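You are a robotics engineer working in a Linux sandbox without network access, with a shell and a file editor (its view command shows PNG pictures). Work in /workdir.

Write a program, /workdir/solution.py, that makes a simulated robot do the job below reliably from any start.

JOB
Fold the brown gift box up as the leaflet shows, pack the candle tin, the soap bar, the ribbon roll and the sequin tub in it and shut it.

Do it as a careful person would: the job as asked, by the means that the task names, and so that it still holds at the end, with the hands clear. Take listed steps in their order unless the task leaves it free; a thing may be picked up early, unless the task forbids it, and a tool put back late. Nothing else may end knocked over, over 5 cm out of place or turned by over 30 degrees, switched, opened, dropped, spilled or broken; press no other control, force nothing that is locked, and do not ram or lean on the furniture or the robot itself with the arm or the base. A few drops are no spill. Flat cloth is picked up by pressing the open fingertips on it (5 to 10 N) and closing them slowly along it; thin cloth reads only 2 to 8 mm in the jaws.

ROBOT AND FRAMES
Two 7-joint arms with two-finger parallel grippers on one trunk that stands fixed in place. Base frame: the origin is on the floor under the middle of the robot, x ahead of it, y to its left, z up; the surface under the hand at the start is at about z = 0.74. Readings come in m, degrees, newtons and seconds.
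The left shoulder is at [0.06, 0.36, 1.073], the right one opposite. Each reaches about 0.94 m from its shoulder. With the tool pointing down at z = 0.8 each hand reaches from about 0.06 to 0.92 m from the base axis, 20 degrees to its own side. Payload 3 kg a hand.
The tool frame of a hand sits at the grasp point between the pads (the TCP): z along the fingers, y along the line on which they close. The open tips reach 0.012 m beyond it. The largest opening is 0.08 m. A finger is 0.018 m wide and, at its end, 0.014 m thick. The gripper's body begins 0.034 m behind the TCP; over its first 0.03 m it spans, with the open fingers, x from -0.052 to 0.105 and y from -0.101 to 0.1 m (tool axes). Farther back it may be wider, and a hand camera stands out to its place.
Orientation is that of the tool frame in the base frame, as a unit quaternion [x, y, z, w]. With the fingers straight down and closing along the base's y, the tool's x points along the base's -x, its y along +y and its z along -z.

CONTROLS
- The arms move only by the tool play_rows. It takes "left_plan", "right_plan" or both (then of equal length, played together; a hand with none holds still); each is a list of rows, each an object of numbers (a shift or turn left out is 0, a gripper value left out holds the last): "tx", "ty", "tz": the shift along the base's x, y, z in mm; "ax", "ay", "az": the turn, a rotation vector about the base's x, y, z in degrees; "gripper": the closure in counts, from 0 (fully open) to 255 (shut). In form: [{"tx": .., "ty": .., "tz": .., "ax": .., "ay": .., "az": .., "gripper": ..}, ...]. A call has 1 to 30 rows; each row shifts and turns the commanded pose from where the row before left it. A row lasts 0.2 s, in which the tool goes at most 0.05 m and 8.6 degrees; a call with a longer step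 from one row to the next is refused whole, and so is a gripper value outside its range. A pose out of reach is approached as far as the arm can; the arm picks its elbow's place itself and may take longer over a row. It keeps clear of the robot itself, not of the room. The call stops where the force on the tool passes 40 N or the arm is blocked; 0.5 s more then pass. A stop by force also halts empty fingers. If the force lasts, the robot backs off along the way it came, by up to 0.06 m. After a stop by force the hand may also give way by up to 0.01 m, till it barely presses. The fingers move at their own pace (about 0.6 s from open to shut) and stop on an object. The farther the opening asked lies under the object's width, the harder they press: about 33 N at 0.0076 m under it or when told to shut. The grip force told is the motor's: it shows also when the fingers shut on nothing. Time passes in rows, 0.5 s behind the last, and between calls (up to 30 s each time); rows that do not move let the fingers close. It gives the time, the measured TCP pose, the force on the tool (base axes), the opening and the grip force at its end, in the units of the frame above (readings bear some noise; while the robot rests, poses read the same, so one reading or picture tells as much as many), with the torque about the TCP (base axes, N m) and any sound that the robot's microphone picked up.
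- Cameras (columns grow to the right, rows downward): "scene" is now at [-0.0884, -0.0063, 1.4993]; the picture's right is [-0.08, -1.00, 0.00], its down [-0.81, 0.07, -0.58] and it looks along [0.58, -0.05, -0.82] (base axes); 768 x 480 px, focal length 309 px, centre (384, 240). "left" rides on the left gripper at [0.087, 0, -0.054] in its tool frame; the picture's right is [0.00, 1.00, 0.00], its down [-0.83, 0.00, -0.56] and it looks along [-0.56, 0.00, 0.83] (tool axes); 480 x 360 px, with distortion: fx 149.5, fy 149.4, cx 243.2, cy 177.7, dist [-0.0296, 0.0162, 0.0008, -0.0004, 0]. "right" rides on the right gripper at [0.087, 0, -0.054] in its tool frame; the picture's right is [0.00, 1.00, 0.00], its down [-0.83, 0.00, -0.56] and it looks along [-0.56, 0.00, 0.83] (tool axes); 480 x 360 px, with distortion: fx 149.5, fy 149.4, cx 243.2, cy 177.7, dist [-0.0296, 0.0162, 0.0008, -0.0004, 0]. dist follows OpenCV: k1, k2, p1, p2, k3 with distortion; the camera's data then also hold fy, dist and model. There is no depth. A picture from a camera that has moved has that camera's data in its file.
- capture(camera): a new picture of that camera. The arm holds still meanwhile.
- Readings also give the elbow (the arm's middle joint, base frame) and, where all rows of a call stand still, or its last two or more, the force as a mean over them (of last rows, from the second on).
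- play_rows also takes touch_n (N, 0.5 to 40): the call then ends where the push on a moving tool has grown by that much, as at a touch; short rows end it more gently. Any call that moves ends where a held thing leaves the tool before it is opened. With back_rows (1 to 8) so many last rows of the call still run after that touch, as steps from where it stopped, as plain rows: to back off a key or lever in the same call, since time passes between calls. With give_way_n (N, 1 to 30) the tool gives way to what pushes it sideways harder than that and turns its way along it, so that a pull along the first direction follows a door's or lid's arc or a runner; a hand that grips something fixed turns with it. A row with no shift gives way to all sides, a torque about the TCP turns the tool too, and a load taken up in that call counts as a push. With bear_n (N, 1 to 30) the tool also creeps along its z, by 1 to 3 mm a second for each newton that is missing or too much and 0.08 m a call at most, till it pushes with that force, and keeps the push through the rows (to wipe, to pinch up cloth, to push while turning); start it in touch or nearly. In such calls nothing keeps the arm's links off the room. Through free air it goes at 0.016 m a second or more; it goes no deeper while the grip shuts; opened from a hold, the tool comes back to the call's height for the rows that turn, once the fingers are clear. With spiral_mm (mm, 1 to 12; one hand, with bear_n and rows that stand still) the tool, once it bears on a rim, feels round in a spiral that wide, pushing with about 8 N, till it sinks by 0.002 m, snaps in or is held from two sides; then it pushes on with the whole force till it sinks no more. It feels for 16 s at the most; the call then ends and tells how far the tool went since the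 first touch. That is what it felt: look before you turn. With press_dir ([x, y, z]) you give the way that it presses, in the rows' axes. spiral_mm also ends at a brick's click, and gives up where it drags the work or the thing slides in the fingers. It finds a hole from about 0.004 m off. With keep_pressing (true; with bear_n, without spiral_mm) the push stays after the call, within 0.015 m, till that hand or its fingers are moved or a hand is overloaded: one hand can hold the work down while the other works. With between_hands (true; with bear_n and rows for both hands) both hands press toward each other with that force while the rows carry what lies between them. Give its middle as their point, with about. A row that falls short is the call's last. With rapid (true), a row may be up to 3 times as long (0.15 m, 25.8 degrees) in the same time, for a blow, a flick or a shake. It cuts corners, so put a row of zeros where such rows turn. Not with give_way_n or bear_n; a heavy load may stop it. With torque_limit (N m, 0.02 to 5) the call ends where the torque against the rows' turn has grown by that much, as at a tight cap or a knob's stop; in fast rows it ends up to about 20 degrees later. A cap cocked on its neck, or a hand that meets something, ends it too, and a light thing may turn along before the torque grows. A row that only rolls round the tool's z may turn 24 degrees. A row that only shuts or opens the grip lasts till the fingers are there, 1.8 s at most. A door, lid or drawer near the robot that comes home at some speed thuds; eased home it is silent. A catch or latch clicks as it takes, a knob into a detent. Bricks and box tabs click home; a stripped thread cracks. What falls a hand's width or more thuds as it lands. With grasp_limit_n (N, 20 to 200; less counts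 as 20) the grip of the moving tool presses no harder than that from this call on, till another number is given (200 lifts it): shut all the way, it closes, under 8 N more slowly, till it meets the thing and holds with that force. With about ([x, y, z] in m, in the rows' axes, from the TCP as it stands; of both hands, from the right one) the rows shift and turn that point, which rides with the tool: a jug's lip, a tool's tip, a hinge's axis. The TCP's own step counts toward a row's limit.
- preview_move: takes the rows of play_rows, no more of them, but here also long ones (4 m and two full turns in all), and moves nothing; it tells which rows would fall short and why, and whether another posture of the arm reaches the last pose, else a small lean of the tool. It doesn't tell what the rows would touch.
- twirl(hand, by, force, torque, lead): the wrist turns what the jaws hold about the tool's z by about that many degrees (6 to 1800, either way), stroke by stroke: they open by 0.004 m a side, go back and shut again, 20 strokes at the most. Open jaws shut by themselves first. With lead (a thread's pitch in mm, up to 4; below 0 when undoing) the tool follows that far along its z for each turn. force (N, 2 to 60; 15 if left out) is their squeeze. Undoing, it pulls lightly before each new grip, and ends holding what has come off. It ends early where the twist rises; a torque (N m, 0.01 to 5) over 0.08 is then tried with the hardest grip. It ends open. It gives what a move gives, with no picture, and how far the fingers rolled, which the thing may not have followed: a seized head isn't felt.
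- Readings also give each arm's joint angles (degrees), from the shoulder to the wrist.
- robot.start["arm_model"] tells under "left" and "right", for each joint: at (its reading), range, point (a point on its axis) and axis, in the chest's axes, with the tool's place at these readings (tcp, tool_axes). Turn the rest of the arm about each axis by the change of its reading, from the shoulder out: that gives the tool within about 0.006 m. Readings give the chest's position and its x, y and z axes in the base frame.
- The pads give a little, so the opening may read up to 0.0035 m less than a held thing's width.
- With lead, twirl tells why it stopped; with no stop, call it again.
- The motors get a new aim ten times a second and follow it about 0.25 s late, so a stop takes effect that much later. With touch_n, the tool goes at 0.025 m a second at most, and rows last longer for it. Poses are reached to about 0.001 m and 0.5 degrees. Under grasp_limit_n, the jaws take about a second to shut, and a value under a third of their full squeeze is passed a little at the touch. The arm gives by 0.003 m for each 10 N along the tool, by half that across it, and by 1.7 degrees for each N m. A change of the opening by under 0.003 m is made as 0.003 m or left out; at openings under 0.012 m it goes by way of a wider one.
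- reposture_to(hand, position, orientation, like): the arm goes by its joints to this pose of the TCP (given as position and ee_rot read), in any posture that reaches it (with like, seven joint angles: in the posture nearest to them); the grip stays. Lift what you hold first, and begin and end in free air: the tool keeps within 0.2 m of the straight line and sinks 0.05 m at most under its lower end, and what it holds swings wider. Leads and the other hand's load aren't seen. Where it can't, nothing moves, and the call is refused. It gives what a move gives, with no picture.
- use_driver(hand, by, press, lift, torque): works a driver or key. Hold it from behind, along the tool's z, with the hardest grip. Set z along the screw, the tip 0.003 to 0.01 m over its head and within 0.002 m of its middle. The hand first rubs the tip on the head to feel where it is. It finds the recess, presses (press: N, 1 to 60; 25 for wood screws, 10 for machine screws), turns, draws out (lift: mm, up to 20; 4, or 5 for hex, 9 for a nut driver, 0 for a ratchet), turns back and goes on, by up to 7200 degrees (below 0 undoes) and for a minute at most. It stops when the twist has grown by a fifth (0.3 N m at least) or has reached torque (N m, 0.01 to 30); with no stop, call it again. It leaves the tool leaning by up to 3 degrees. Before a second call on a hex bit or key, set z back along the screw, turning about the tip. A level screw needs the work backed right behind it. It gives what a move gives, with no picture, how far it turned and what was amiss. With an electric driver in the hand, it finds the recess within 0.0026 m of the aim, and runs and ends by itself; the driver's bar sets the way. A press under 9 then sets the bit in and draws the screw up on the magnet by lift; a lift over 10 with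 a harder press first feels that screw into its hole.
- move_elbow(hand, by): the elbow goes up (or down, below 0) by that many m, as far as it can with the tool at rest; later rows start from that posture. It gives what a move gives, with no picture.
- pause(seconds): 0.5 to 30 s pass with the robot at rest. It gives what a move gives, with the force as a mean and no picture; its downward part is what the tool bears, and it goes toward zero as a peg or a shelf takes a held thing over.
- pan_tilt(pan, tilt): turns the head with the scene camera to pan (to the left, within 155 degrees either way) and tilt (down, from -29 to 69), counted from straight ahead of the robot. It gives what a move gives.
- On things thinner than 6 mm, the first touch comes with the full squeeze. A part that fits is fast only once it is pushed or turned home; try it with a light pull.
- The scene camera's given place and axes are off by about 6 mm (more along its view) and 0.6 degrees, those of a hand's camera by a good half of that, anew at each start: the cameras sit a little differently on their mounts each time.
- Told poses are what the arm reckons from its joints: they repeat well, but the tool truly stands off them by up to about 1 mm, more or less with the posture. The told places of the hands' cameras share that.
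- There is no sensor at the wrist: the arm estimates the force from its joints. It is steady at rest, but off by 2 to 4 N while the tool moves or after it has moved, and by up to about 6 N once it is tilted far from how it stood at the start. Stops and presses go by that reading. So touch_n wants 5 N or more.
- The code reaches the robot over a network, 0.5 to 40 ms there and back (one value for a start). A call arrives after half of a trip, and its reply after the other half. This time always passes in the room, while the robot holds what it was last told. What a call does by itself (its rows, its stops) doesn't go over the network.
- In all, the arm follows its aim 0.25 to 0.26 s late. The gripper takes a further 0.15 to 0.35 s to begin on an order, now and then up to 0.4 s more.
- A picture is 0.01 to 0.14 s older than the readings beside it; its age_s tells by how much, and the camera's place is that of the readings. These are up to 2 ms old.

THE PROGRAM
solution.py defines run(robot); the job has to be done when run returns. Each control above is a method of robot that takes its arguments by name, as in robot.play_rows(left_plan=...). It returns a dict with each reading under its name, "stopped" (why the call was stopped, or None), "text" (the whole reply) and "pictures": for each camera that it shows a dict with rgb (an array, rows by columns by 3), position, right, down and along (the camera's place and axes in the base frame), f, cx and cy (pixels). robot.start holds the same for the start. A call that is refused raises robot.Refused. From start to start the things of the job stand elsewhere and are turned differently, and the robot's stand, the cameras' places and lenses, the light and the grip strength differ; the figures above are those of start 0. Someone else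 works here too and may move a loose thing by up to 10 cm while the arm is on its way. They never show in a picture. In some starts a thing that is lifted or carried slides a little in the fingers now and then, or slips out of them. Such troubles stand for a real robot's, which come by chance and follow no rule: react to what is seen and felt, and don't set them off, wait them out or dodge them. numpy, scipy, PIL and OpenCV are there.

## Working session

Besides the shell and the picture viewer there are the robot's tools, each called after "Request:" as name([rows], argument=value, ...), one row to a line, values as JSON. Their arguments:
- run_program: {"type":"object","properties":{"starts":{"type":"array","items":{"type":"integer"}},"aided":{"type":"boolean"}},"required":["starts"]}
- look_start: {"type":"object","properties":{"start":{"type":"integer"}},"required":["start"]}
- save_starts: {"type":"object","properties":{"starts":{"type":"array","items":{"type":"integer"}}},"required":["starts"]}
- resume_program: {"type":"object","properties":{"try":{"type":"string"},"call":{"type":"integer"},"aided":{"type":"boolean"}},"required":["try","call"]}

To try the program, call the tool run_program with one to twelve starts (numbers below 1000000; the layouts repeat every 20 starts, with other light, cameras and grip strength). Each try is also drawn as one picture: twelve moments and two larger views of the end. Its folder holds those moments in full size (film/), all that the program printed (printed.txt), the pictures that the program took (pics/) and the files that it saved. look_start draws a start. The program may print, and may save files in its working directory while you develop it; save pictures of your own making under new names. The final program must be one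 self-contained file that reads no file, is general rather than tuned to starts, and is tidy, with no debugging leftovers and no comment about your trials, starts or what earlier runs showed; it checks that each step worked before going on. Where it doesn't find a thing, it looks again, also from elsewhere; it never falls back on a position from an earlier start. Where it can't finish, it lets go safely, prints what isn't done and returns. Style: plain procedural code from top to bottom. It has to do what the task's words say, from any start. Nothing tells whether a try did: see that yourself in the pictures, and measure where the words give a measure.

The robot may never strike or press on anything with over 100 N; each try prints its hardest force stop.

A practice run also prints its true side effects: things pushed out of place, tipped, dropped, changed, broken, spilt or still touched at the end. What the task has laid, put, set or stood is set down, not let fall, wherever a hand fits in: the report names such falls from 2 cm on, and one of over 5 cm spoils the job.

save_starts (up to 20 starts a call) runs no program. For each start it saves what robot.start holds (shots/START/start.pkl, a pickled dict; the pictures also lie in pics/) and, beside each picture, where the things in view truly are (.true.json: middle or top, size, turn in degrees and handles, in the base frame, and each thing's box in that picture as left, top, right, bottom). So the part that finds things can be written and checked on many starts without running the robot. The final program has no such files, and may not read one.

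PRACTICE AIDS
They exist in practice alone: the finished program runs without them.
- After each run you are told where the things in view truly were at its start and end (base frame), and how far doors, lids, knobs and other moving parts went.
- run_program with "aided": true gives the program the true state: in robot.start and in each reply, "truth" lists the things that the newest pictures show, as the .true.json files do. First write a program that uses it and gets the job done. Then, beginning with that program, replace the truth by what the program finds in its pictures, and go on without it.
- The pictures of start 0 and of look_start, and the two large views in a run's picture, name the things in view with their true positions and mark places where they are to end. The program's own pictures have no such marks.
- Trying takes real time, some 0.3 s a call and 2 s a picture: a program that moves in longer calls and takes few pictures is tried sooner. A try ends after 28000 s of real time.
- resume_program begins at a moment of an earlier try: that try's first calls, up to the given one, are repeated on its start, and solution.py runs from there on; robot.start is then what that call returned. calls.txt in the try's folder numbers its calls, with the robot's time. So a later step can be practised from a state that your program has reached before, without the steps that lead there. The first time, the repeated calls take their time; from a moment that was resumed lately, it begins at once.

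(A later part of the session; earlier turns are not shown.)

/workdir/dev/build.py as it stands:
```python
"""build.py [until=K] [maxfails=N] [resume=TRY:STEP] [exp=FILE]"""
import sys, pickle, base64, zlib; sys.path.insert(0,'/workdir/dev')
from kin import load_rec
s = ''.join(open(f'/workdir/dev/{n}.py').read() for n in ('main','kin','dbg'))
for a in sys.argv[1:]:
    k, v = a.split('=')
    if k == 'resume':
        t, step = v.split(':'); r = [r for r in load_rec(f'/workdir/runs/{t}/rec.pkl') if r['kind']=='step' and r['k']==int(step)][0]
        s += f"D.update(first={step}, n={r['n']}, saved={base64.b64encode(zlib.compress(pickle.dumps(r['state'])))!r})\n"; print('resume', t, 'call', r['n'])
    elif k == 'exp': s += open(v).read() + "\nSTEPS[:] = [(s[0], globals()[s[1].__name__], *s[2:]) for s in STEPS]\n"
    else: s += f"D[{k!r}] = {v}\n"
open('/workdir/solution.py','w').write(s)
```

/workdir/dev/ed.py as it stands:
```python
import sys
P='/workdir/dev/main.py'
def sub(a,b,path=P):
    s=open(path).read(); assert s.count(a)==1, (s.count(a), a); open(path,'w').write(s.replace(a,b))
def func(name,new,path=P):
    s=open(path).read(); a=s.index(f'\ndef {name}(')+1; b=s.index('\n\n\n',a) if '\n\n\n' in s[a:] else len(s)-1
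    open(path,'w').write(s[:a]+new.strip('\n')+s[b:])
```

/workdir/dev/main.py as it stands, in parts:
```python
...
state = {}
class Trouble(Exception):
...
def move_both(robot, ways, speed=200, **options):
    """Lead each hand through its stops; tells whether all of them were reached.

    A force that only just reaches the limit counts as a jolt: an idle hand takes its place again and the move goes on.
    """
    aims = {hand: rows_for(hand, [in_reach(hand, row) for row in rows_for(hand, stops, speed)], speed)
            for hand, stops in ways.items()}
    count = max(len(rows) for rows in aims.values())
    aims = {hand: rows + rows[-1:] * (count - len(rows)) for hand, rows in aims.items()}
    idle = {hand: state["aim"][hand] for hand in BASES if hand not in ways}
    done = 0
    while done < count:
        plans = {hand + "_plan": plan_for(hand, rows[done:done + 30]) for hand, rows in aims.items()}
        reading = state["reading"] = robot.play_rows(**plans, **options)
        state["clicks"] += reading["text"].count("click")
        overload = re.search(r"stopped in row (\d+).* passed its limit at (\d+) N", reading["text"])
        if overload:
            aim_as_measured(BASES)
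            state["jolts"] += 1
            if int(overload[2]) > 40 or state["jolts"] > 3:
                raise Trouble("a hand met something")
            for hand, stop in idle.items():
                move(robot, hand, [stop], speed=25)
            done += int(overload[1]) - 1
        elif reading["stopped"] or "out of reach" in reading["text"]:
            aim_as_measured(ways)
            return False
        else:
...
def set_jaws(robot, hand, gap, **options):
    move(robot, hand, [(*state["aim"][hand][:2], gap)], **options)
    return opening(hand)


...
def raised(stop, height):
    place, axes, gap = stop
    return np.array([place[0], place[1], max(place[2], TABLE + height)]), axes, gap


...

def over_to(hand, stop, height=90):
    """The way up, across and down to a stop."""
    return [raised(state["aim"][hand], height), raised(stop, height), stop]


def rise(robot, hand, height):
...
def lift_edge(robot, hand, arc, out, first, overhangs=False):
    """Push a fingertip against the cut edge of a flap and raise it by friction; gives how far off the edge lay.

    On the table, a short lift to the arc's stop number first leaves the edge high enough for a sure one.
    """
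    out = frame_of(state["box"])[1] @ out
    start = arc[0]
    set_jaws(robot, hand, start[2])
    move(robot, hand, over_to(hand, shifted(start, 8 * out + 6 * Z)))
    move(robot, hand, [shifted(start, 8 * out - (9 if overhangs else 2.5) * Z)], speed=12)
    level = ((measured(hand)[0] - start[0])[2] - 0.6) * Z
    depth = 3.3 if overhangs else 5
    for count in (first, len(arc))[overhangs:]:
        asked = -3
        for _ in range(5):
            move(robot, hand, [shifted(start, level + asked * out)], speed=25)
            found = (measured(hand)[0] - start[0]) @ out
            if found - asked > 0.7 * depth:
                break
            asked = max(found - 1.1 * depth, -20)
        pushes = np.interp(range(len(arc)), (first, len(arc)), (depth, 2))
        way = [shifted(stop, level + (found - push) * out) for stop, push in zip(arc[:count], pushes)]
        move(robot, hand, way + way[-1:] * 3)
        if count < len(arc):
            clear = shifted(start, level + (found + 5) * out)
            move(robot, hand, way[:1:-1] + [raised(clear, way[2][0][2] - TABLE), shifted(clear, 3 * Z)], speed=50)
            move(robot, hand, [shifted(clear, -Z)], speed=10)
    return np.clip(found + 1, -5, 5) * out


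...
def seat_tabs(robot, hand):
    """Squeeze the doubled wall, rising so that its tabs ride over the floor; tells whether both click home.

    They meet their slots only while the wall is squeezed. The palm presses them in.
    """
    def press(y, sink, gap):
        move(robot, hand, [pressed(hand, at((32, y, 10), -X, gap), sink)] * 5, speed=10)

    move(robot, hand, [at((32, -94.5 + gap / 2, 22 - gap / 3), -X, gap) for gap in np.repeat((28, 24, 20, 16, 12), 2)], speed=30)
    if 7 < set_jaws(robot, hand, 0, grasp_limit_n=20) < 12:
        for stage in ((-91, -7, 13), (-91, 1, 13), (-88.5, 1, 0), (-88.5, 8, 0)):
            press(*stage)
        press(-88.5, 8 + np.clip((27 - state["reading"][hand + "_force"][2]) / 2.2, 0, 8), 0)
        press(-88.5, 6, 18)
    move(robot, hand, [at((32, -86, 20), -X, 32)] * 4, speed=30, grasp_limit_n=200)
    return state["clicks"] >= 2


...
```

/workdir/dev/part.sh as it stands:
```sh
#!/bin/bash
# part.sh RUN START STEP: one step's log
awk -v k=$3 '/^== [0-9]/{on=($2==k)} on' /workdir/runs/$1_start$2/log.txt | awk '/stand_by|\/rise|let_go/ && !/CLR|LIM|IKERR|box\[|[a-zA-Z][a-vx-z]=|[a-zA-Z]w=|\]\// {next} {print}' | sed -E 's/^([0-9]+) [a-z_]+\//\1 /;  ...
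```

```bash
cd /workdir; dev/part.sh 075 7 8 | sed -n 20,32p; dev/part.sh 075 7 6 | sed -n 6,22p; dev/part.sh 075 7 9 | tail -11; dev/part.sh 075 4 9 | tail -11
```

```text
211 push_ear r [-105.5 -132.4 46.9] F[0.6 2.3 0.3] w=0.0
212 push_ear r [-67.5 -55.2 47.2] F[1.6 -0.9 -1.5] w=0.0 Lfe=157 Ls=86
213 push_ear r [-65.5 -116.1 89.1] F[1.9 -1.7 -1.6] w=0.0 Lfe=89 Ls=84
214 pinch r [-97.2 -53.3 50.5] F[-4.0 -0.8 5.1] w=56.6 Ls=46
215 set_jaws r [-93.2 -53.3 59.4] F[-1.3 -4.3 22.1] w=0.0 Ls=89
216 set_jaws r [-90.8 -52.4 60.2] F[4.6 3.3 -4.1] w=39.3 Ls=66
217 rise r [-94.2 -49.5 77.1] F[7.2 14.4 -10.1] w=38.9 Ls=64 bw=8 box[-1.6 -0.5 -0.0] tilt=8
218 pinch r [-11.4 -55.3 75.3] F[2.4 -0.1 -2.2] w=55.9 (hold F[2.7 -1.1 0.5]) Ls=91 bw=0 box[63.8 13.2 14.2]
  !! ['stopped in row 5 (left hand): the force on the tool passed its limit at 41 N 
== TROUBLE a hand met something
== 8 fold_front_ears
  track2 moved 92.5 pose [698.6 -49.1 13.3] err [-0.3 -0.3 0.1] Rfe=87
230 hold l [-0.2 144.8 22.4] F[-0.4 -0.4 0.3] w=79.6 Rs=92
  track1 moved 0.9 pose [637.9 -60.4 -0.6] err [-0.5 0.0 0.2]
92 set_jaws r [-0.7 -170.3 142.1] F[1.1 -0.2 -0.7] w=0.0
93 lift_edge r [171.0 -69.5 18.8] F[0.7 -0.2 -1.7] w=0.0
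94 lift_edge r [170.6 -69.8 12.9] F[-0.8 -0.1 2.3] w=0.0
95 lift_edge r [161.5 -70.3 13.1] F[8.7 -0.9 -2.7] w=0.0
96 lift_edge r [158.3 -72.1 13.6] F[12.3 -2.5 -3.0] w=0.0 (hold F[-2.5 -0.6 26.9]) box[-2.1 0.0 -0.8]
97 lift_edge r [156.4 -73.1 14.8] F[14.1 -3.6 -2.2] w=0.0 Rs=2
98 lift_edge r [149.7 -73.7 36.4] F[12.4 -3.9 -1.4] w=0.0 Rs=26 box[-4.4 0.3 -1.6]
99 lift_edge r [160.7 -69.9 16.0] F[-0.3 0.6 -0.2] w=0.0 Rs=8
100 lift_edge r [160.4 -70.2 12.9] F[2.8 -1.7 2.0] w=0.0
101 lift_edge r [160.1 -70.0 12.9] F[3.5 -1.1 1.9] w=0.0
102 lift_edge r [155.2 -69.8 13.0] F[7.4 -1.3 -0.6] w=0.0
103 lift_edge r [152.4 -70.7 15.5] F[14.1 -1.1 0.0] w=0.0 Rs=11
104 lift_edge r [150.7 -72.2 15.7] F[15.3 -2.2 -0.2] w=0.0
105 lift_edge r [122.5 -71.2 57.5] F[3.5 0.9 -4.2] w=0.0 Rs=68
106 crease r [66.6 -70.1 33.8] F[1.3 1.3 14.6] w=0.0 Rbe=-34 Rfe=-34 Rs=148 CLR 10 8.18 8.25
107 crease r [65.6 -69.9 32.8] F[0.4 1.0 12.9] w=0.0 Rbe=-44 Rfe=-44 Rs=151 CLR 13 8.18 8.25
302 seat_tabs r [32.7 -84.5 32.7] F[-1.6 1.5 -1.9] w=32.3 in=76 CLR 19 6.4 5.7
303 seat_tabs r [33.1 -85.9 29.7] F[2.5 4.2 -3.1] w=13.8 in=102 top=72 CLR 14 6.4 5.7
304 set_jaws r [33.0 -87.7 29.6] F[5.4 2.3 -4.1] w=9.9 fw=90 in=109 top=69 CLR 20 6.4 5.7
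305 press r [35.4 -89.2 29.3] F[0.6 2.6 0.5] w=13.3 CLR 22 6.4 5.7
306 press r [33.7 -88.9 23.9] F[0.4 2.6 4.6] w=13.1 CLR 22 6.4 5.7
307 press r [33.8 -88.2 23.8] F[0.8 0.7 4.0] w=9.4 in=108 top=73 CLR 20 6.4 5.7
308 press r [33.8 -88.2 23.6] F[0.5 -0.8 14.8] w=9.4 CLR 22 6.3 5.7
309 press r [33.6 -88.2 22.8] F[3.0 -0.5 20.4] w=9.4 in=100 top=81 CLR 22 6.3 5.7
  !! ['heard: click, click']
310 press r [33.2 -88.1 21.9] F[4.4 0.1 7.6] w=18.4 in=92 top=87 CLR 21 6.4 5.7
311 seat_tabs r [33.1 -84.1 31.7] F[1.0 -1.1 -2.4] w=32.5 CLR 18 6.4 5.7
267 roll_front_wall r [32.0 -78.7 30.2] F[-1.2 1.3 4.5] w=28.1 in=56
268 seat_tabs r [31.6 -87.2 30.5] F[-3.8 5.5 -2.7] w=12.9 in=103 top=71 box[-0.5 0.0 -0.2]
269 set_jaws r [31.9 -88.8 29.9] F[-3.8 3.7 -3.9] w=9.4 fw=90 in=110
270 press r [33.8 -89.7 29.6] F[-2.3 0.7 -0.2] w=13.3
271 press r [32.4 -90.1 23.9] F[0.2 5.5 4.1] w=13.7
272 press r [31.9 -89.1 23.2] F[-1.8 0.4 5.3] w=9.4 in=103 top=77
273 press r [31.9 -89.0 23.1] F[-1.2 1.6 21.5] w=9.4
274 press r [31.9 -89.1 22.8] F[-0.1 0.6 26.1] w=9.4 in=100 top=80
  !! ['heard: click, click']
275 press r [31.9 -89.0 21.9] F[0.5 0.9 14.0] w=18.3 in=92 top=88
276 seat_tabs r [31.8 -86.1 32.6] F[0.3 -0.5 -1.6] w=32.4
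```

```bash
cd /workdir; dev/py - <<'E'
from ed import *
func('over_to','''def over_to(hand, stop, height=90):
    """The way up, across and, once the jaws have had their time, down to a stop."""
    aim = state["aim"][hand]
    return [raised(aim, height), *[raised(stop, height)] * (1 if aim[2] == stop[2] else 7), stop]
''')
sub('''    set_jaws(robot, hand, start[2])
''','')
sub('press(-88.5, 6, 18)','press(-88.5, 9, 18)')
sub('''if int(overload[2]) > 40 or state["jolts"] > 3:''','''if (int(overload[2]) > 40 and count > 1) or state["jolts"] > 3:''')
sub('''    A force that only just reaches the limit counts as a jolt: an idle hand takes its place again and the move goes on.
''','''    A force that only just reaches the limit, or comes as the jaws shut, counts as a jolt:
    the idle hand takes its place again and the move goes on.
''')
E
python3 dev/build.py maxfails=6
```

```text
(no output)
```

Request:
run_program(starts=[2,3,6,14,17], aided=true)

```text
start 2: the program ran to its end; ended at 952 s after 524 calls; force stops 0; side effects: none; picture: runs/076_start2/film.png
truly, at the start (base frame, m): brown gift box middle [0.493, 0.062, 0.741], turned 149.0 degrees; candle tin middle [0.646, -0.44, 0.753], turned 39.0 degrees; brown gift box inside top [0.493, 0.06, 0.743], turned 149.0 degrees; soap bar middle [0.425, -0.457, 0.752], turned -109.0 degrees; ribbon roll middle [0.559, 0.32, 0.75], turned -39.0 degrees; sequin tub middle [0.451, 0.365, 0.752], turned 15.0 degrees; brown gift box left lid wing middle [0.468, -0.198, 0.741], turned to 0.0 degrees (shut 90.0, open 0.0); brown gift box inner wall middle [0.586, 0.213, 0.741], turned to -0.0 degrees (shut 90.0, open 0.0); brown gift box wall top middle [0.57, 0.188, 0.741], turned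 to -0.0 degrees (shut 90.0, open 0.0); brown gift box front wall middle [0.555, 0.163, 0.741], turned to -0.0 degrees (shut 90.0, open 0.0); brown gift box left back ear middle [0.538, -0.103, 0.741], turned to 0.0 degrees (shut 90.0, open 0.0); brown gift box right front ear middle [0.449, 0.226, 0.741], turned to 0.0 degrees (shut 90.0, open 0.0); brown gift box lid middle [0.373, -0.136, 0.741], turned to 0.0 degrees (shut 90.0, open 0.0); brown gift box lid flap middle [0.317, -0.229, 0.741], turned to 0.0 degrees (shut 90.0, open 0.0); brown gift box back wall middle [0.432, -0.04, 0.741], turned to -0.0 degrees (shut 90.0, open 0.0); brown gift box left front ear middle [0.66, 0.098, 0.741], turned to -0.0 degrees (shut 90.0, open 0.0)
truly, at the end (base frame, m): brown gift box middle [0.439, 0.021, 0.741], turned 179.0 degrees; brown gift box wall top middle [0.441, 0.11, 0.795], turned to 89.9 degrees (shut 90.0, open 0.0); brown gift box front wall middle [0.441, 0.113, 0.768], turned to 89.5 degrees (shut 90.0, open 0.0); brown gift box inner wall middle [0.441, 0.106, 0.768], turned to 89.4 degrees (shut 90.0, open 0.0); brown gift box lid middle [0.439, 0.014, 0.793], turned to 93.4 degrees (shut 90.0, open 0.0); brown gift box left side middle [0.535, 0.019, 0.768], turned to 90.6 degrees (shut 90.0, open 0.0); brown gift box right side middle [0.343, 0.023, 0.768], turned to 90.6 degrees (shut 90.0, open 0.0); brown gift box back wall middle [0.437, -0.071, 0.768], turned to 87.7 degrees (shut 90.0, open 0.0)
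truly, parts that move: brown gift box left lid wing turns from 90 (shut) to 0 (open) degrees: 0 at the start, 0 to 160.5 on the way, 89.8 at the end; brown gift box inner wall turns from 90 (shut) to 0 (open) degrees: -0 at the start, -0 to 109.6 on the way, 89.4 at the end; brown gift box wall top turns from 90 (shut) to 0 (open) degrees: -0 at the start, -0 to 97.3 on the way, 89.9 at the end; brown gift box front wall turns from 90 (shut) to 0 (open) degrees: -0 at the start, -0 to 90 on the way, 89.5 at the end; brown gift box left back ear turns from 90 (shut) to 0 (open) degrees: 0 at the start, -69.1 to 159.3 on the way, 89.8 at the end; brown gift box right front ear turns from 90 (shut) to 0 (open) degrees: 0 at the start, -69 to 155.2 on the way, 89.6 at the end; brown gift box lid turns from 90 (shut) to 0 (open) degrees: 0 at the start, -1.2 to 93.4 on the way, 93.4 at the end; brown gift box lid flap turns from 90 (shut) to 0 (open) degrees: 0 at the start, 0 to 135 on the way, 86.4 at the end
The box is folded, packed and shut.

start 3: the program ran to its end; ended at 1078 s after 568 calls; force stops 1, the hardest at 40 N; side effects: none; picture: runs/076_start3/film.png
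truly, at the start (base frame, m): brown gift box middle [0.538, -0.103, 0.741], turned 10.0 degrees; candle tin middle [0.487, -0.379, 0.753], turned 166.0 degrees; brown gift box inside top [0.538, -0.102, 0.743], turned 10.0 degrees; soap bar middle [0.622, -0.403, 0.752], turned 83.0 degrees; ribbon roll middle [0.357, 0.384, 0.75], turned -165.0 degrees; sequin tub middle [0.349, 0.255, 0.752], turned 162.0 degrees; brown gift box left front ear middle [0.437, -0.24, 0.741], turned to -0.0 degrees (shut 90.0, open 0.0); brown gift box inner wall middle [0.568, -0.278, 0.741], turned to -0.0 degrees (shut 90.0, open 0.0); brown gift box wall top middle [0.563, -0.249, 0.741], turned to -0.0 degrees (shut 90.0, open 0.0); brown gift box right lid wing middle [0.61, 0.147, 0.741], turned to 0.0 degrees (shut 90.0, open 0.0); brown gift box front wall middle [0.558, -0.22, 0.741], turned to -0.0 degrees (shut 90.0, open 0.0); brown gift box right back ear middle [0.64, 0.033, 0.741], turned to 0.0 degrees (shut 90.0, open 0.0); brown gift box lid middle [0.499, 0.125, 0.741], turned to 0.0 degrees (shut 90.0, open 0.0); brown gift box back wall middle [0.518, 0.013, 0.741], turned to -0.0 degrees (shut 90.0, open 0.0); gift box leaflet middle [0.805, -0.041, 0.873], turned -85.0 degrees; brown gift box left side middle [0.417, -0.124, 0.741], turned to 0.0 degrees (shut 90.0, open 0.0)
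truly, at the end (base frame, m): brown gift box middle [0.431, -0.013, 0.741], turned 2.0 degrees; candle tin middle [0.487, -0.379, 0.753], turned 166.0 degrees; brown gift box inside top [0.431, -0.011, 0.743], turned 2.0 degrees; soap bar middle [0.622, -0.403, 0.752], turned 83.0 degrees; ribbon roll middle [0.387, 0.503, 0.75], turned -165.0 degrees; sequin tub middle [0.494, 0.501, 0.752], turned 162.0 degrees; brown gift box right side middle [0.527, -0.01, 0.768], turned to 90.0 degrees (shut 90.0, open 0.0); brown gift box wall top middle [0.434, -0.102, 0.795], turned to 90.1 degrees (shut 90.0, open 0.0); brown gift box inner wall middle [0.434, -0.098, 0.768], turned to 89.1 degrees (shut 90.0, open 0.0); brown gift box front wall middle [0.434, -0.105, 0.768], turned to 89.5 degrees (shut 90.0, open 0.0); brown gift box back wall middle [0.427, 0.105, 0.742], turned to 0.2 degrees (shut 90.0, open 0.0); brown gift box lid middle [0.424, 0.218, 0.744], turned to 1.5 degrees (shut 90.0, open 0.0); brown gift box left back ear middle [0.362, 0.073, 0.767], turned to 90.0 degrees (shut 90.0, open 0.0); brown gift box right back ear middle [0.495, 0.077, 0.768], turned to 90.0 degrees (shut 90.0, open 0.0); brown gift box left lid wing middle [0.331, 0.218, 0.765], turned to 89.3 degrees (shut 90.0, open 0.0); brown gift box right lid wing middle [0.515, 0.224, 0.765], turned to 90.1 degrees (shut 90.0, open 0.0)
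truly, parts that move: brown gift box left front ear turns from 90 (shut) to 0 (open) degrees: -0 at the start, -70 to 156 on the way, 89.6 at the end; brown gift box inner wall turns from 90 (shut) to 0 (open) degrees: -0 at the start, -0 to 109 on the way, 89.1 at the end; brown gift box wall top turns from 90 (shut) to 0 (open) degrees: -0 at the start, -0 to 97.4 on the way, 90.1 at the end; brown gift box right lid wing turns from 90 (shut) to 0 (open) degrees: 0 at the start, 0 to 160.7 on the way, 90.1 at the end; brown gift box front wall turns from 90 (shut) to 0 (open) degrees: -0 at the start, -0 to 89.9 on the way, 89.5 at the end; brown gift box right back ear turns from 90 (shut) to 0 (open) degrees: 0 at the start, -69.1 to 159.4 on the way, 90 at the end; brown gift box lid turns from 90 (shut) to 0 (open) degrees: 0 at the start, -1.1 to 18.6 on the way, 1.5 at the end; brown gift box back wall turns from 90 (shut) to 0 (open) degrees: -0 at the start, -0.8 to 35.1 on the way, 0.2 at the end

start 6: the program ran to its end; ended at 122 s after 98 calls; force stops 0; side effects: none; picture: runs/076_start6/film.png
truly, at the start (base frame, m): brown gift box middle [0.439, -0.048, 0.741], turned 28.0 degrees; candle tin middle [0.451, -0.389, 0.753], turned 109.0 degrees; brown gift box inside top [0.438, -0.047, 0.743], turned 28.0 degrees; soap bar middle [0.68, -0.324, 0.752], turned -53.0 degrees; ribbon roll middle [0.312, 0.397, 0.75], turned -170.0 degrees; sequin tub middle [0.445, 0.475, 0.752], turned -172.0 degrees; brown gift box right lid wing middle [0.429, 0.212, 0.741], turned to 0.0 degrees (shut 90.0, open 0.0); brown gift box inner wall middle [0.522, -0.205, 0.741], turned to -0.0 degrees (shut 90.0, open 0.0); brown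 gift box right front ear middle [0.603, -0.095, 0.741], turned to -0.0 degrees (shut 90.0, open 0.0); brown gift box right back ear middle [0.493, 0.113, 0.741], turned to 0.0 degrees (shut 90.0, open 0.0); brown gift box wall top middle [0.508, -0.179, 0.741], turned to -0.0 degrees (shut 90.0, open 0.0); brown gift box front wall middle [0.495, -0.153, 0.741], turned to -0.0 degrees (shut 90.0, open 0.0); gift box leaflet middle [0.778, 0.034, 0.873], turned -76.0 degrees; brown gift box lid middle [0.331, 0.156, 0.741], turned to -0.0 degrees (shut 90.0, open 0.0); brown gift box lid flap middle [0.281, 0.252, 0.741], turned to 0.0 degrees (shut 90.0, open 0.0); brown gift box back wall middle [0.384, 0.056, 0.741], turned to -0.0 degrees (shut 90.0, open 0.0)
truly, at the end (base frame, m): brown gift box middle [0.439, -0.048, 0.741], turned 28.0 degrees; candle tin middle [0.451, -0.389, 0.753], turned 109.0 degrees; brown gift box inside top [0.438, -0.047, 0.743], turned 28.0 degrees; soap bar middle [0.684, -0.364, 0.752], turned -90.0 degrees; ribbon roll middle [0.312, 0.397, 0.75], turned -170.0 degrees; sequin tub middle [0.445, 0.475, 0.752], turned -172.0 degrees; brown gift box lid flap middle [0.281, 0.252, 0.741], turned to 0.0 degrees (shut 90.0, open 0.0); brown gift box right lid wing middle [0.429, 0.212, 0.741], turned to 0.0 degrees (shut 90.0, open 0.0); brown gift box inner wall middle [0.522, -0.205, 0.741], turned to -0.0 degrees (shut 90.0, open 0.0); brown gift box lid middle [0.331, 0.156, 0.741], turned to -0.0 degrees (shut 90.0, open 0.0); brown gift box wall top middle [0.508, -0.179, 0.741], turned to -0.0 degrees (shut 90.0, open 0.0); brown gift box right front ear middle [0.603, -0.095, 0.741], turned to -0.0 degrees (shut 90.0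, open 0.0); brown gift box front wall middle [0.495, -0.153, 0.741], turned to -0.0 degrees (shut 90.0, open 0.0); brown gift box left lid wing middle [0.23, 0.106, 0.741], turned to 0.0 degrees (shut 90.0, open 0.0); brown gift box left front ear middle [0.385, -0.21, 0.741], turned to -0.0 degrees (shut 90.0, open 0.0); brown gift box right back ear middle [0.493, 0.113, 0.741], turned to 0.0 degrees (shut 90.0, open 0.0)
truly, parts that move: brown gift box right lid wing turns from 90 (shut) to 0 (open) degrees: 0 at the start, 0 to 0 on the way, 0 at the end; brown gift box inner wall turns from 90 (shut) to 0 (open) degrees: -0 at the start, -0 to -0 on the way, -0 at the end; brown gift box right front ear turns from 90 (shut) to 0 (open) degrees: -0 at the start, -0 to -0 on the way, -0 at the end; brown gift box right back ear turns from 90 (shut) to 0 (open) degrees: 0 at the start, 0 to 0 on the way, 0 at the end; brown gift box wall top turns from 90 (shut) to 0 (open) degrees: -0 at the start, -0 to -0 on the way, -0 at the end; brown gift box front wall turns from 90 (shut) to 0 (open) degrees: -0 at the start, -0 to -0 on the way, -0 at the end; brown gift box lid turns from 90 (shut) to 0 (open) degrees: -0 at the start, -0 to -0 on the way, -0 at the end; brown gift box lid flap turns from 90 (shut) to 0 (open) degrees: 0 at the start, 0 to 0 on the way, 0 at the end
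Could not make room by the ribbon roll: its check failed. Not done: make room by the ribbon roll; make room by the sequin tub; slide the box square; fold the far side up; fold the near side up; fold the front ears in; fold the front wall up and roll it over; fold the back ears in; fold the near wing in; fold the far wing in; fold the flap in; fold the back wall up; pack the candle tin; pack the soap bar; pack the ribbon roll; pack the sequin tub; shut the lid

start 14: the program ran to its end; ended at 1139 s after 646 calls; force stops 0; side effects: none; picture: runs/076_start14/film.png
truly, at the start (base frame, m): brown gift box middle [0.644, 0.04, 0.741], turned 28.0 degrees; candle tin middle [0.842, -0.303, 0.753], turned -137.0 degrees; brown gift box inside top [0.643, 0.042, 0.743], turned 28.0 degrees; soap bar middle [0.64, -0.457, 0.752], turned -13.0 degrees; ribbon roll middle [0.597, 0.483, 0.75], turned -75.0 degrees; sequin tub middle [0.722, 0.418, 0.752], turned -93.0 degrees; brown gift box left front ear middle [0.591, -0.121, 0.741], turned to -0.0 degrees (shut 90.0, open 0.0); brown gift box left lid wing middle [0.433, 0.194, 0.741], turned to 0.0 degrees (shut 90.0, open 0.0); brown gift box lid middle [0.534, 0.244, 0.741], turned to 0.0 degrees (shut 90.0, open 0.0); brown gift box lid flap middle [0.482, 0.339, 0.741], turned to 0.0 degrees (shut 90.0, open 0.0); brown gift box left side middle [0.535, -0.018, 0.741], turned to 0.0 degrees (shut 90.0, open 0.0); brown gift box left back ear middle [0.479, 0.085, 0.741], turned to 0.0 degrees (shut 90.0, open 0.0); brown gift box back wall middle [0.587, 0.145, 0.741], turned to -0.0 degrees (shut 90.0, open 0.0); brown gift box right lid wing middle [0.631, 0.301, 0.741], turned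 to 0.0 degrees (shut 90.0, open 0.0); brown gift box front wall middle [0.7, -0.064, 0.741], turned to -0.0 degrees (shut 90.0, open 0.0); brown gift box wall top middle [0.714, -0.09, 0.741], turned to -0.0 degrees (shut 90.0, open 0.0)
truly, at the end (base frame, m): brown gift box middle [0.587, -0.057, 0.741], turned 0.0 degrees; candle tin middle [0.622, -0.088, 0.756], turned -137.0 degrees; brown gift box inside top [0.587, -0.055, 0.743], turned 0.0 degrees; soap bar middle [0.551, -0.084, 0.755], turned 90.0 degrees; ribbon roll middle [0.597, 0.483, 0.75], turned -75.0 degrees; sequin tub middle [0.719, 0.464, 0.752], turned -93.0 degrees; brown gift box lid flap middle [0.586, 0.265, 0.768], turned to 78.8 degrees (shut 90.0, open 0.0); brown gift box wall top middle [0.588, -0.145, 0.795], turned to 89.5 degrees (shut 90.0, open 0.0); brown gift box right lid wing middle [0.679, 0.178, 0.765], turned to 88.5 degrees (shut 90.0, open 0.0); brown gift box front wall middle [0.588, -0.148, 0.768], turned to 89.5 degrees (shut 90.0, open 0.0); brown gift box inner wall middle [0.588, -0.141, 0.768], turned to 89.7 degrees (shut 90.0, open 0.0); brown gift box left lid wing middle [0.494, 0.177, 0.765], turned to 89.8 degrees (shut 90.0, open 0.0); brown gift box lid middle [0.586, 0.175, 0.744], turned to 1.2 degrees (shut 90.0, open 0.0); brown gift box right side middle [0.684, -0.056, 0.768], turned to 90.1 degrees (shut 90.0, open 0.0); brown gift box left side middle [0.491, -0.057, 0.768], turned to 90.1 degrees (shut 90.0, open 0.0); brown gift box back wall middle [0.587, 0.062, 0.742], turned to 0.4 degrees (shut 90.0, open 0.0)
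truly, parts that move: brown gift box left front ear turns from 90 (shut) to 0 (open) degrees: -0 at the start, -68.6 to 157.7 on the way, 89.6 at the end; brown gift box left lid wing turns from 90 (shut) to 0 (open) degrees: 0 at the start, -0.3 to 160 on the way, 89.8 at the end; brown gift box lid turns from 90 (shut) to 0 (open) degrees: 0 at the start, -1.1 to 16.7 on the way, 1.2 at the end; brown gift box lid flap turns from 90 (shut) to 0 (open) degrees: 0 at the start, 0 to 135.1 on the way, 78.8 at the end; brown gift box left side turns from 90 (shut) to 0 (open) degrees: 0 at the start, -0.5 to 157.9 on the way, 90.1 at the end; brown gift box left back ear turns from 90 (shut) to 0 (open) degrees: 0 at the start, -68.6 to 159.5 on the way, 90 at the end; brown gift box back wall turns from 90 (shut) to 0 (open) degrees: -0 at the start, -0.2 to 34.9 on the way, 0.4 at the end; brown gift box right lid wing turns from 90 (shut) to 0 (open) degrees: 0 at the start, 0 to 158.4 on the way, 88.5 at the end
Could not pack the soap bar: its check failed. Not done: pack the soap bar; pack the ribbon roll; pack the sequin tub; shut the lid

start 17: the program ran to its end; ended at 950 s after 520 calls; force stops 1, the hardest at 44 N; side effects: none; picture: runs/076_start17/film.png
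truly, at the start (base frame, m): brown gift box middle [0.442, 0.016, 0.741], turned -3.0 degrees; candle tin middle [0.344, -0.355, 0.753], turned 4.0 degrees; brown gift box inside top [0.442, 0.018, 0.743], turned -3.0 degrees; soap bar middle [0.635, -0.272, 0.752], turned 105.0 degrees; ribbon roll middle [0.364, 0.415, 0.75], turned 76.0 degrees; sequin tub middle [0.593, 0.411, 0.752], turned 85.0 degrees; brown gift box right lid wing middle [0.566, 0.245, 0.741], turned to 0.0 degrees (shut 90.0, open 0.0); brown gift box lid middle [0.453, 0.247, 0.741], turned to 0.0 degrees (shut 90.0, open 0.0); brown gift box lid flap middle [0.458, 0.355, 0.741], turned to 0.0 degrees (shut 90.0, open 0.0); brown gift box right back ear middle [0.57, 0.127, 0.741], turned to 0.0 degrees (shut 90.0, open 0.0); gift box leaflet middle [0.747, 0.095, 0.873], turned -80.0 degrees; brown gift box back wall middle [0.447, 0.134, 0.741], turned to -0.0 degrees (shut 90.0, open 0.0); brown gift box left lid wing middle [0.34, 0.256, 0.741], turned to 0.0 degrees (shut 90.0, open 0.0); brown gift box right front ear middle [0.559, -0.107, 0.741], turned to -0.0 degrees (shut 90.0, open 0.0); brown gift box right side middle [0.565, 0.01, 0.741], turned to 0.0 degrees (shut 90.0, open 0.0); brown gift box left back ear middle [0.324, 0.139, 0.741], turned to 0.0 degrees (shut 90.0, open 0.0)
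truly, at the end (base frame, m): brown gift box wall top middle [0.349, -0.098, 0.795], turned to 89.5 degrees (shut 90.0, open 0.0); brown gift box front wall middle [0.349, -0.101, 0.768], turned to 89.5 degrees (shut 90.0, open 0.0); brown gift box inner wall middle [0.349, -0.094, 0.768], turned to 89.8 degrees (shut 90.0, open 0.0); brown gift box lid flap middle [0.349, -0.09, 0.77], turned to 86.5 degrees (shut 90.0, open 0.0); brown gift box lid middle [0.349, -0.003, 0.793], turned to 93.3 degrees (shut 90.0, open 0.0); brown gift box left lid wing middle [0.256, -0.006, 0.772], turned to 88.8 degrees (shut 90.0, open 0.0); brown gift box right side middle [0.445, -0.009, 0.768], turned to 90.0 degrees (shut 90.0, open 0.0); brown gift box left side middle [0.253, -0.01, 0.768], turned to 90.6 degrees (shut 90.0, open 0.0); brown gift box back wall middle [0.348, 0.083, 0.768], turned to 87.7 degrees (shut 90.0, open 0.0); gift box leaflet middle [0.747, 0.095, 0.873], turned -80.0 degrees
truly, parts that move: brown gift box right lid wing turns from 90 (shut) to 0 (open) degrees: 0 at the start, 0 to 161 on the way, 90 at the end; brown gift box lid turns from 90 (shut) to 0 (open) degrees: 0 at the start, -1.2 to 93.3 on the way, 93.3 at the end; brown gift box lid flap turns from 90 (shut) to 0 (open) degrees: 0 at the start, 0 to 134 on the way, 86.5 at the end; brown gift box right back ear turns from 90 (shut) to 0 (open) degrees: 0 at the start, -68.9 to 157 on the way, 89.5 at the end; brown gift box back wall turns from 90 (shut) to 0 (open) degrees: -0 at the start, -0.3 to 90.5 on the way, 87.7 at the end; brown gift box left lid wing turns from 90 (shut) to 0 (open) degrees: 0 at the start, 0 to 158.9 on the way, 88.8 at the end; brown gift box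 right front ear turns from 90 (shut) to 0 (open) degrees: -0 at the start, -68.9 to 156.7 on the way, 89.6 at the end; brown gift box right side turns from 90 (shut) to 0 (open) degrees: 0 at the start, 0 to 158 on the way, 90 at the end
The box is folded, packed and shut.
```

```bash
cd /workdir; dev/brief.sh
```

```text
## 076_start14
== 14 raise_back_wall
   == FAILED
== 16 pack soap bar
   spot soap bar False
   spot soap bar False
   spot soap bar False
   spot soap bar False
   == FAILED
   spot soap bar False
   spot soap bar False
   spot soap bar False
   spot soap bar False
   spot soap bar False
   == FAILED
   spot soap bar False
   spot soap bar False
   spot soap bar False
   spot soap bar False
   spot soap bar False
   == FAILED
   spot soap bar False
   spot soap bar False
   spot soap bar False
   spot soap bar False
   spot soap bar False
   == FAILED
   spot soap bar False
   spot soap bar False
   spot soap bar False
   spot soap bar False
   spot soap bar False
   == FAILED
== end {flap: 78.8, top: 89.5, Rw: 88.5, fw: 89.5, in: 89.7, Lw: 89.8, Rfe: 89.6, lid: 1.2, Lfe: 89.6, Rs: 90.1, Ls: 90.1, bw: 0.4} shares 0.65 0.94 CLR {}
## 076_start17
== 3 put_aside ribbon roll
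   spot ribbon roll False
== 8 fold_front_ears
   175 set_jaws t=309 r [-115.8 -120.2 43.1] F[0.6 -1.1 2.3] w=2.9 (hold F[1.2 -1.2 3.8]) Lfe=-24 Ls=84 LIM 7 r4 | r[53 8 -4 167 -37 10 20]
   !! ['stopped in row 1 (left hand): the force on the tool passed its limit at 44 N (the readings are from after the stop); the commanded pose is now
== end {top: 89.5, fw: 89.5, in: 89.8, flap: 86.5, Rfe: 89.6, Lfe: 89.6, lid: 93.3, Rw: 90.0, Lw: 88.8, Rs: 90.0, Ls: 90.6, bw: 87.7} shares 1.00 0.00 0.00 CLR {}
## 076_start2
== end {top: 89.9, fw: 89.5, in: 89.4, flap: 86.4, Lfe: 89.6, Rfe: 89.6, lid: 93.4, Lw: 89.8, Ls: 90.6, Rw: 90.7, Rs: 90.6, bw: 87.7} shares 1.00 0.00 0.00 CLR {'12': (1, '6.4', '5.7')}
## 076_start3
== 10 fold_back_ears
   247 set_jaws t=477 l [-58.7 87.6 48.6] F[-0.2 -1.3 1.0] w=2.3 (hold F[1.4 -0.8 1.4]) box[-0.9 -0.5 -0.2] | l[41 17 1 150 -1 13 43]
   !! ['stopped in row 1 (right hand): the force on the tool passed its limit at 40 N (the readings are from after the stop); the commanded pose is now
== 11 fold_near_wing
   == FAILED
   == FAILED
   == FAILED
   == FAILED
== 14 raise_back_wall
   == FAILED
   track2 moved 0.9 pose [431.6 -16.2 1.5] err [0.7 -2.1 -0.4] flap=80
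   == FAILED
== end {Rfe: 89.6, Rs: 90.0, top: 90.1, in: 89.1, fw: 89.5, bw: 0.2, lid: 1.5, Lbe: 90.0, Rbe: 90.0, Lw: 89.3, Rw: 90.1} shares 0.71 0.59 CLR {'12': (4, '5.7', '6.4')}
## 076_start6
== 0 survey
   spot soap bar False
== 1 put_aside candle tin
   spot soap bar False
   spot soap bar False
   spot soap bar False
== 3 put_aside ribbon roll
   == FAILED
   == FAILED
   == FAILED
   == FAILED
   == FAILED
== end {flap: 0.0, Rw: 0.0, in: -0.0, lid: -0.0, top: -0.0, Rfe: -0.0, fw: -0.0, Lw: 0.0, Lfe: -0.0, Rbe: 0.0} shares CLR {}
```

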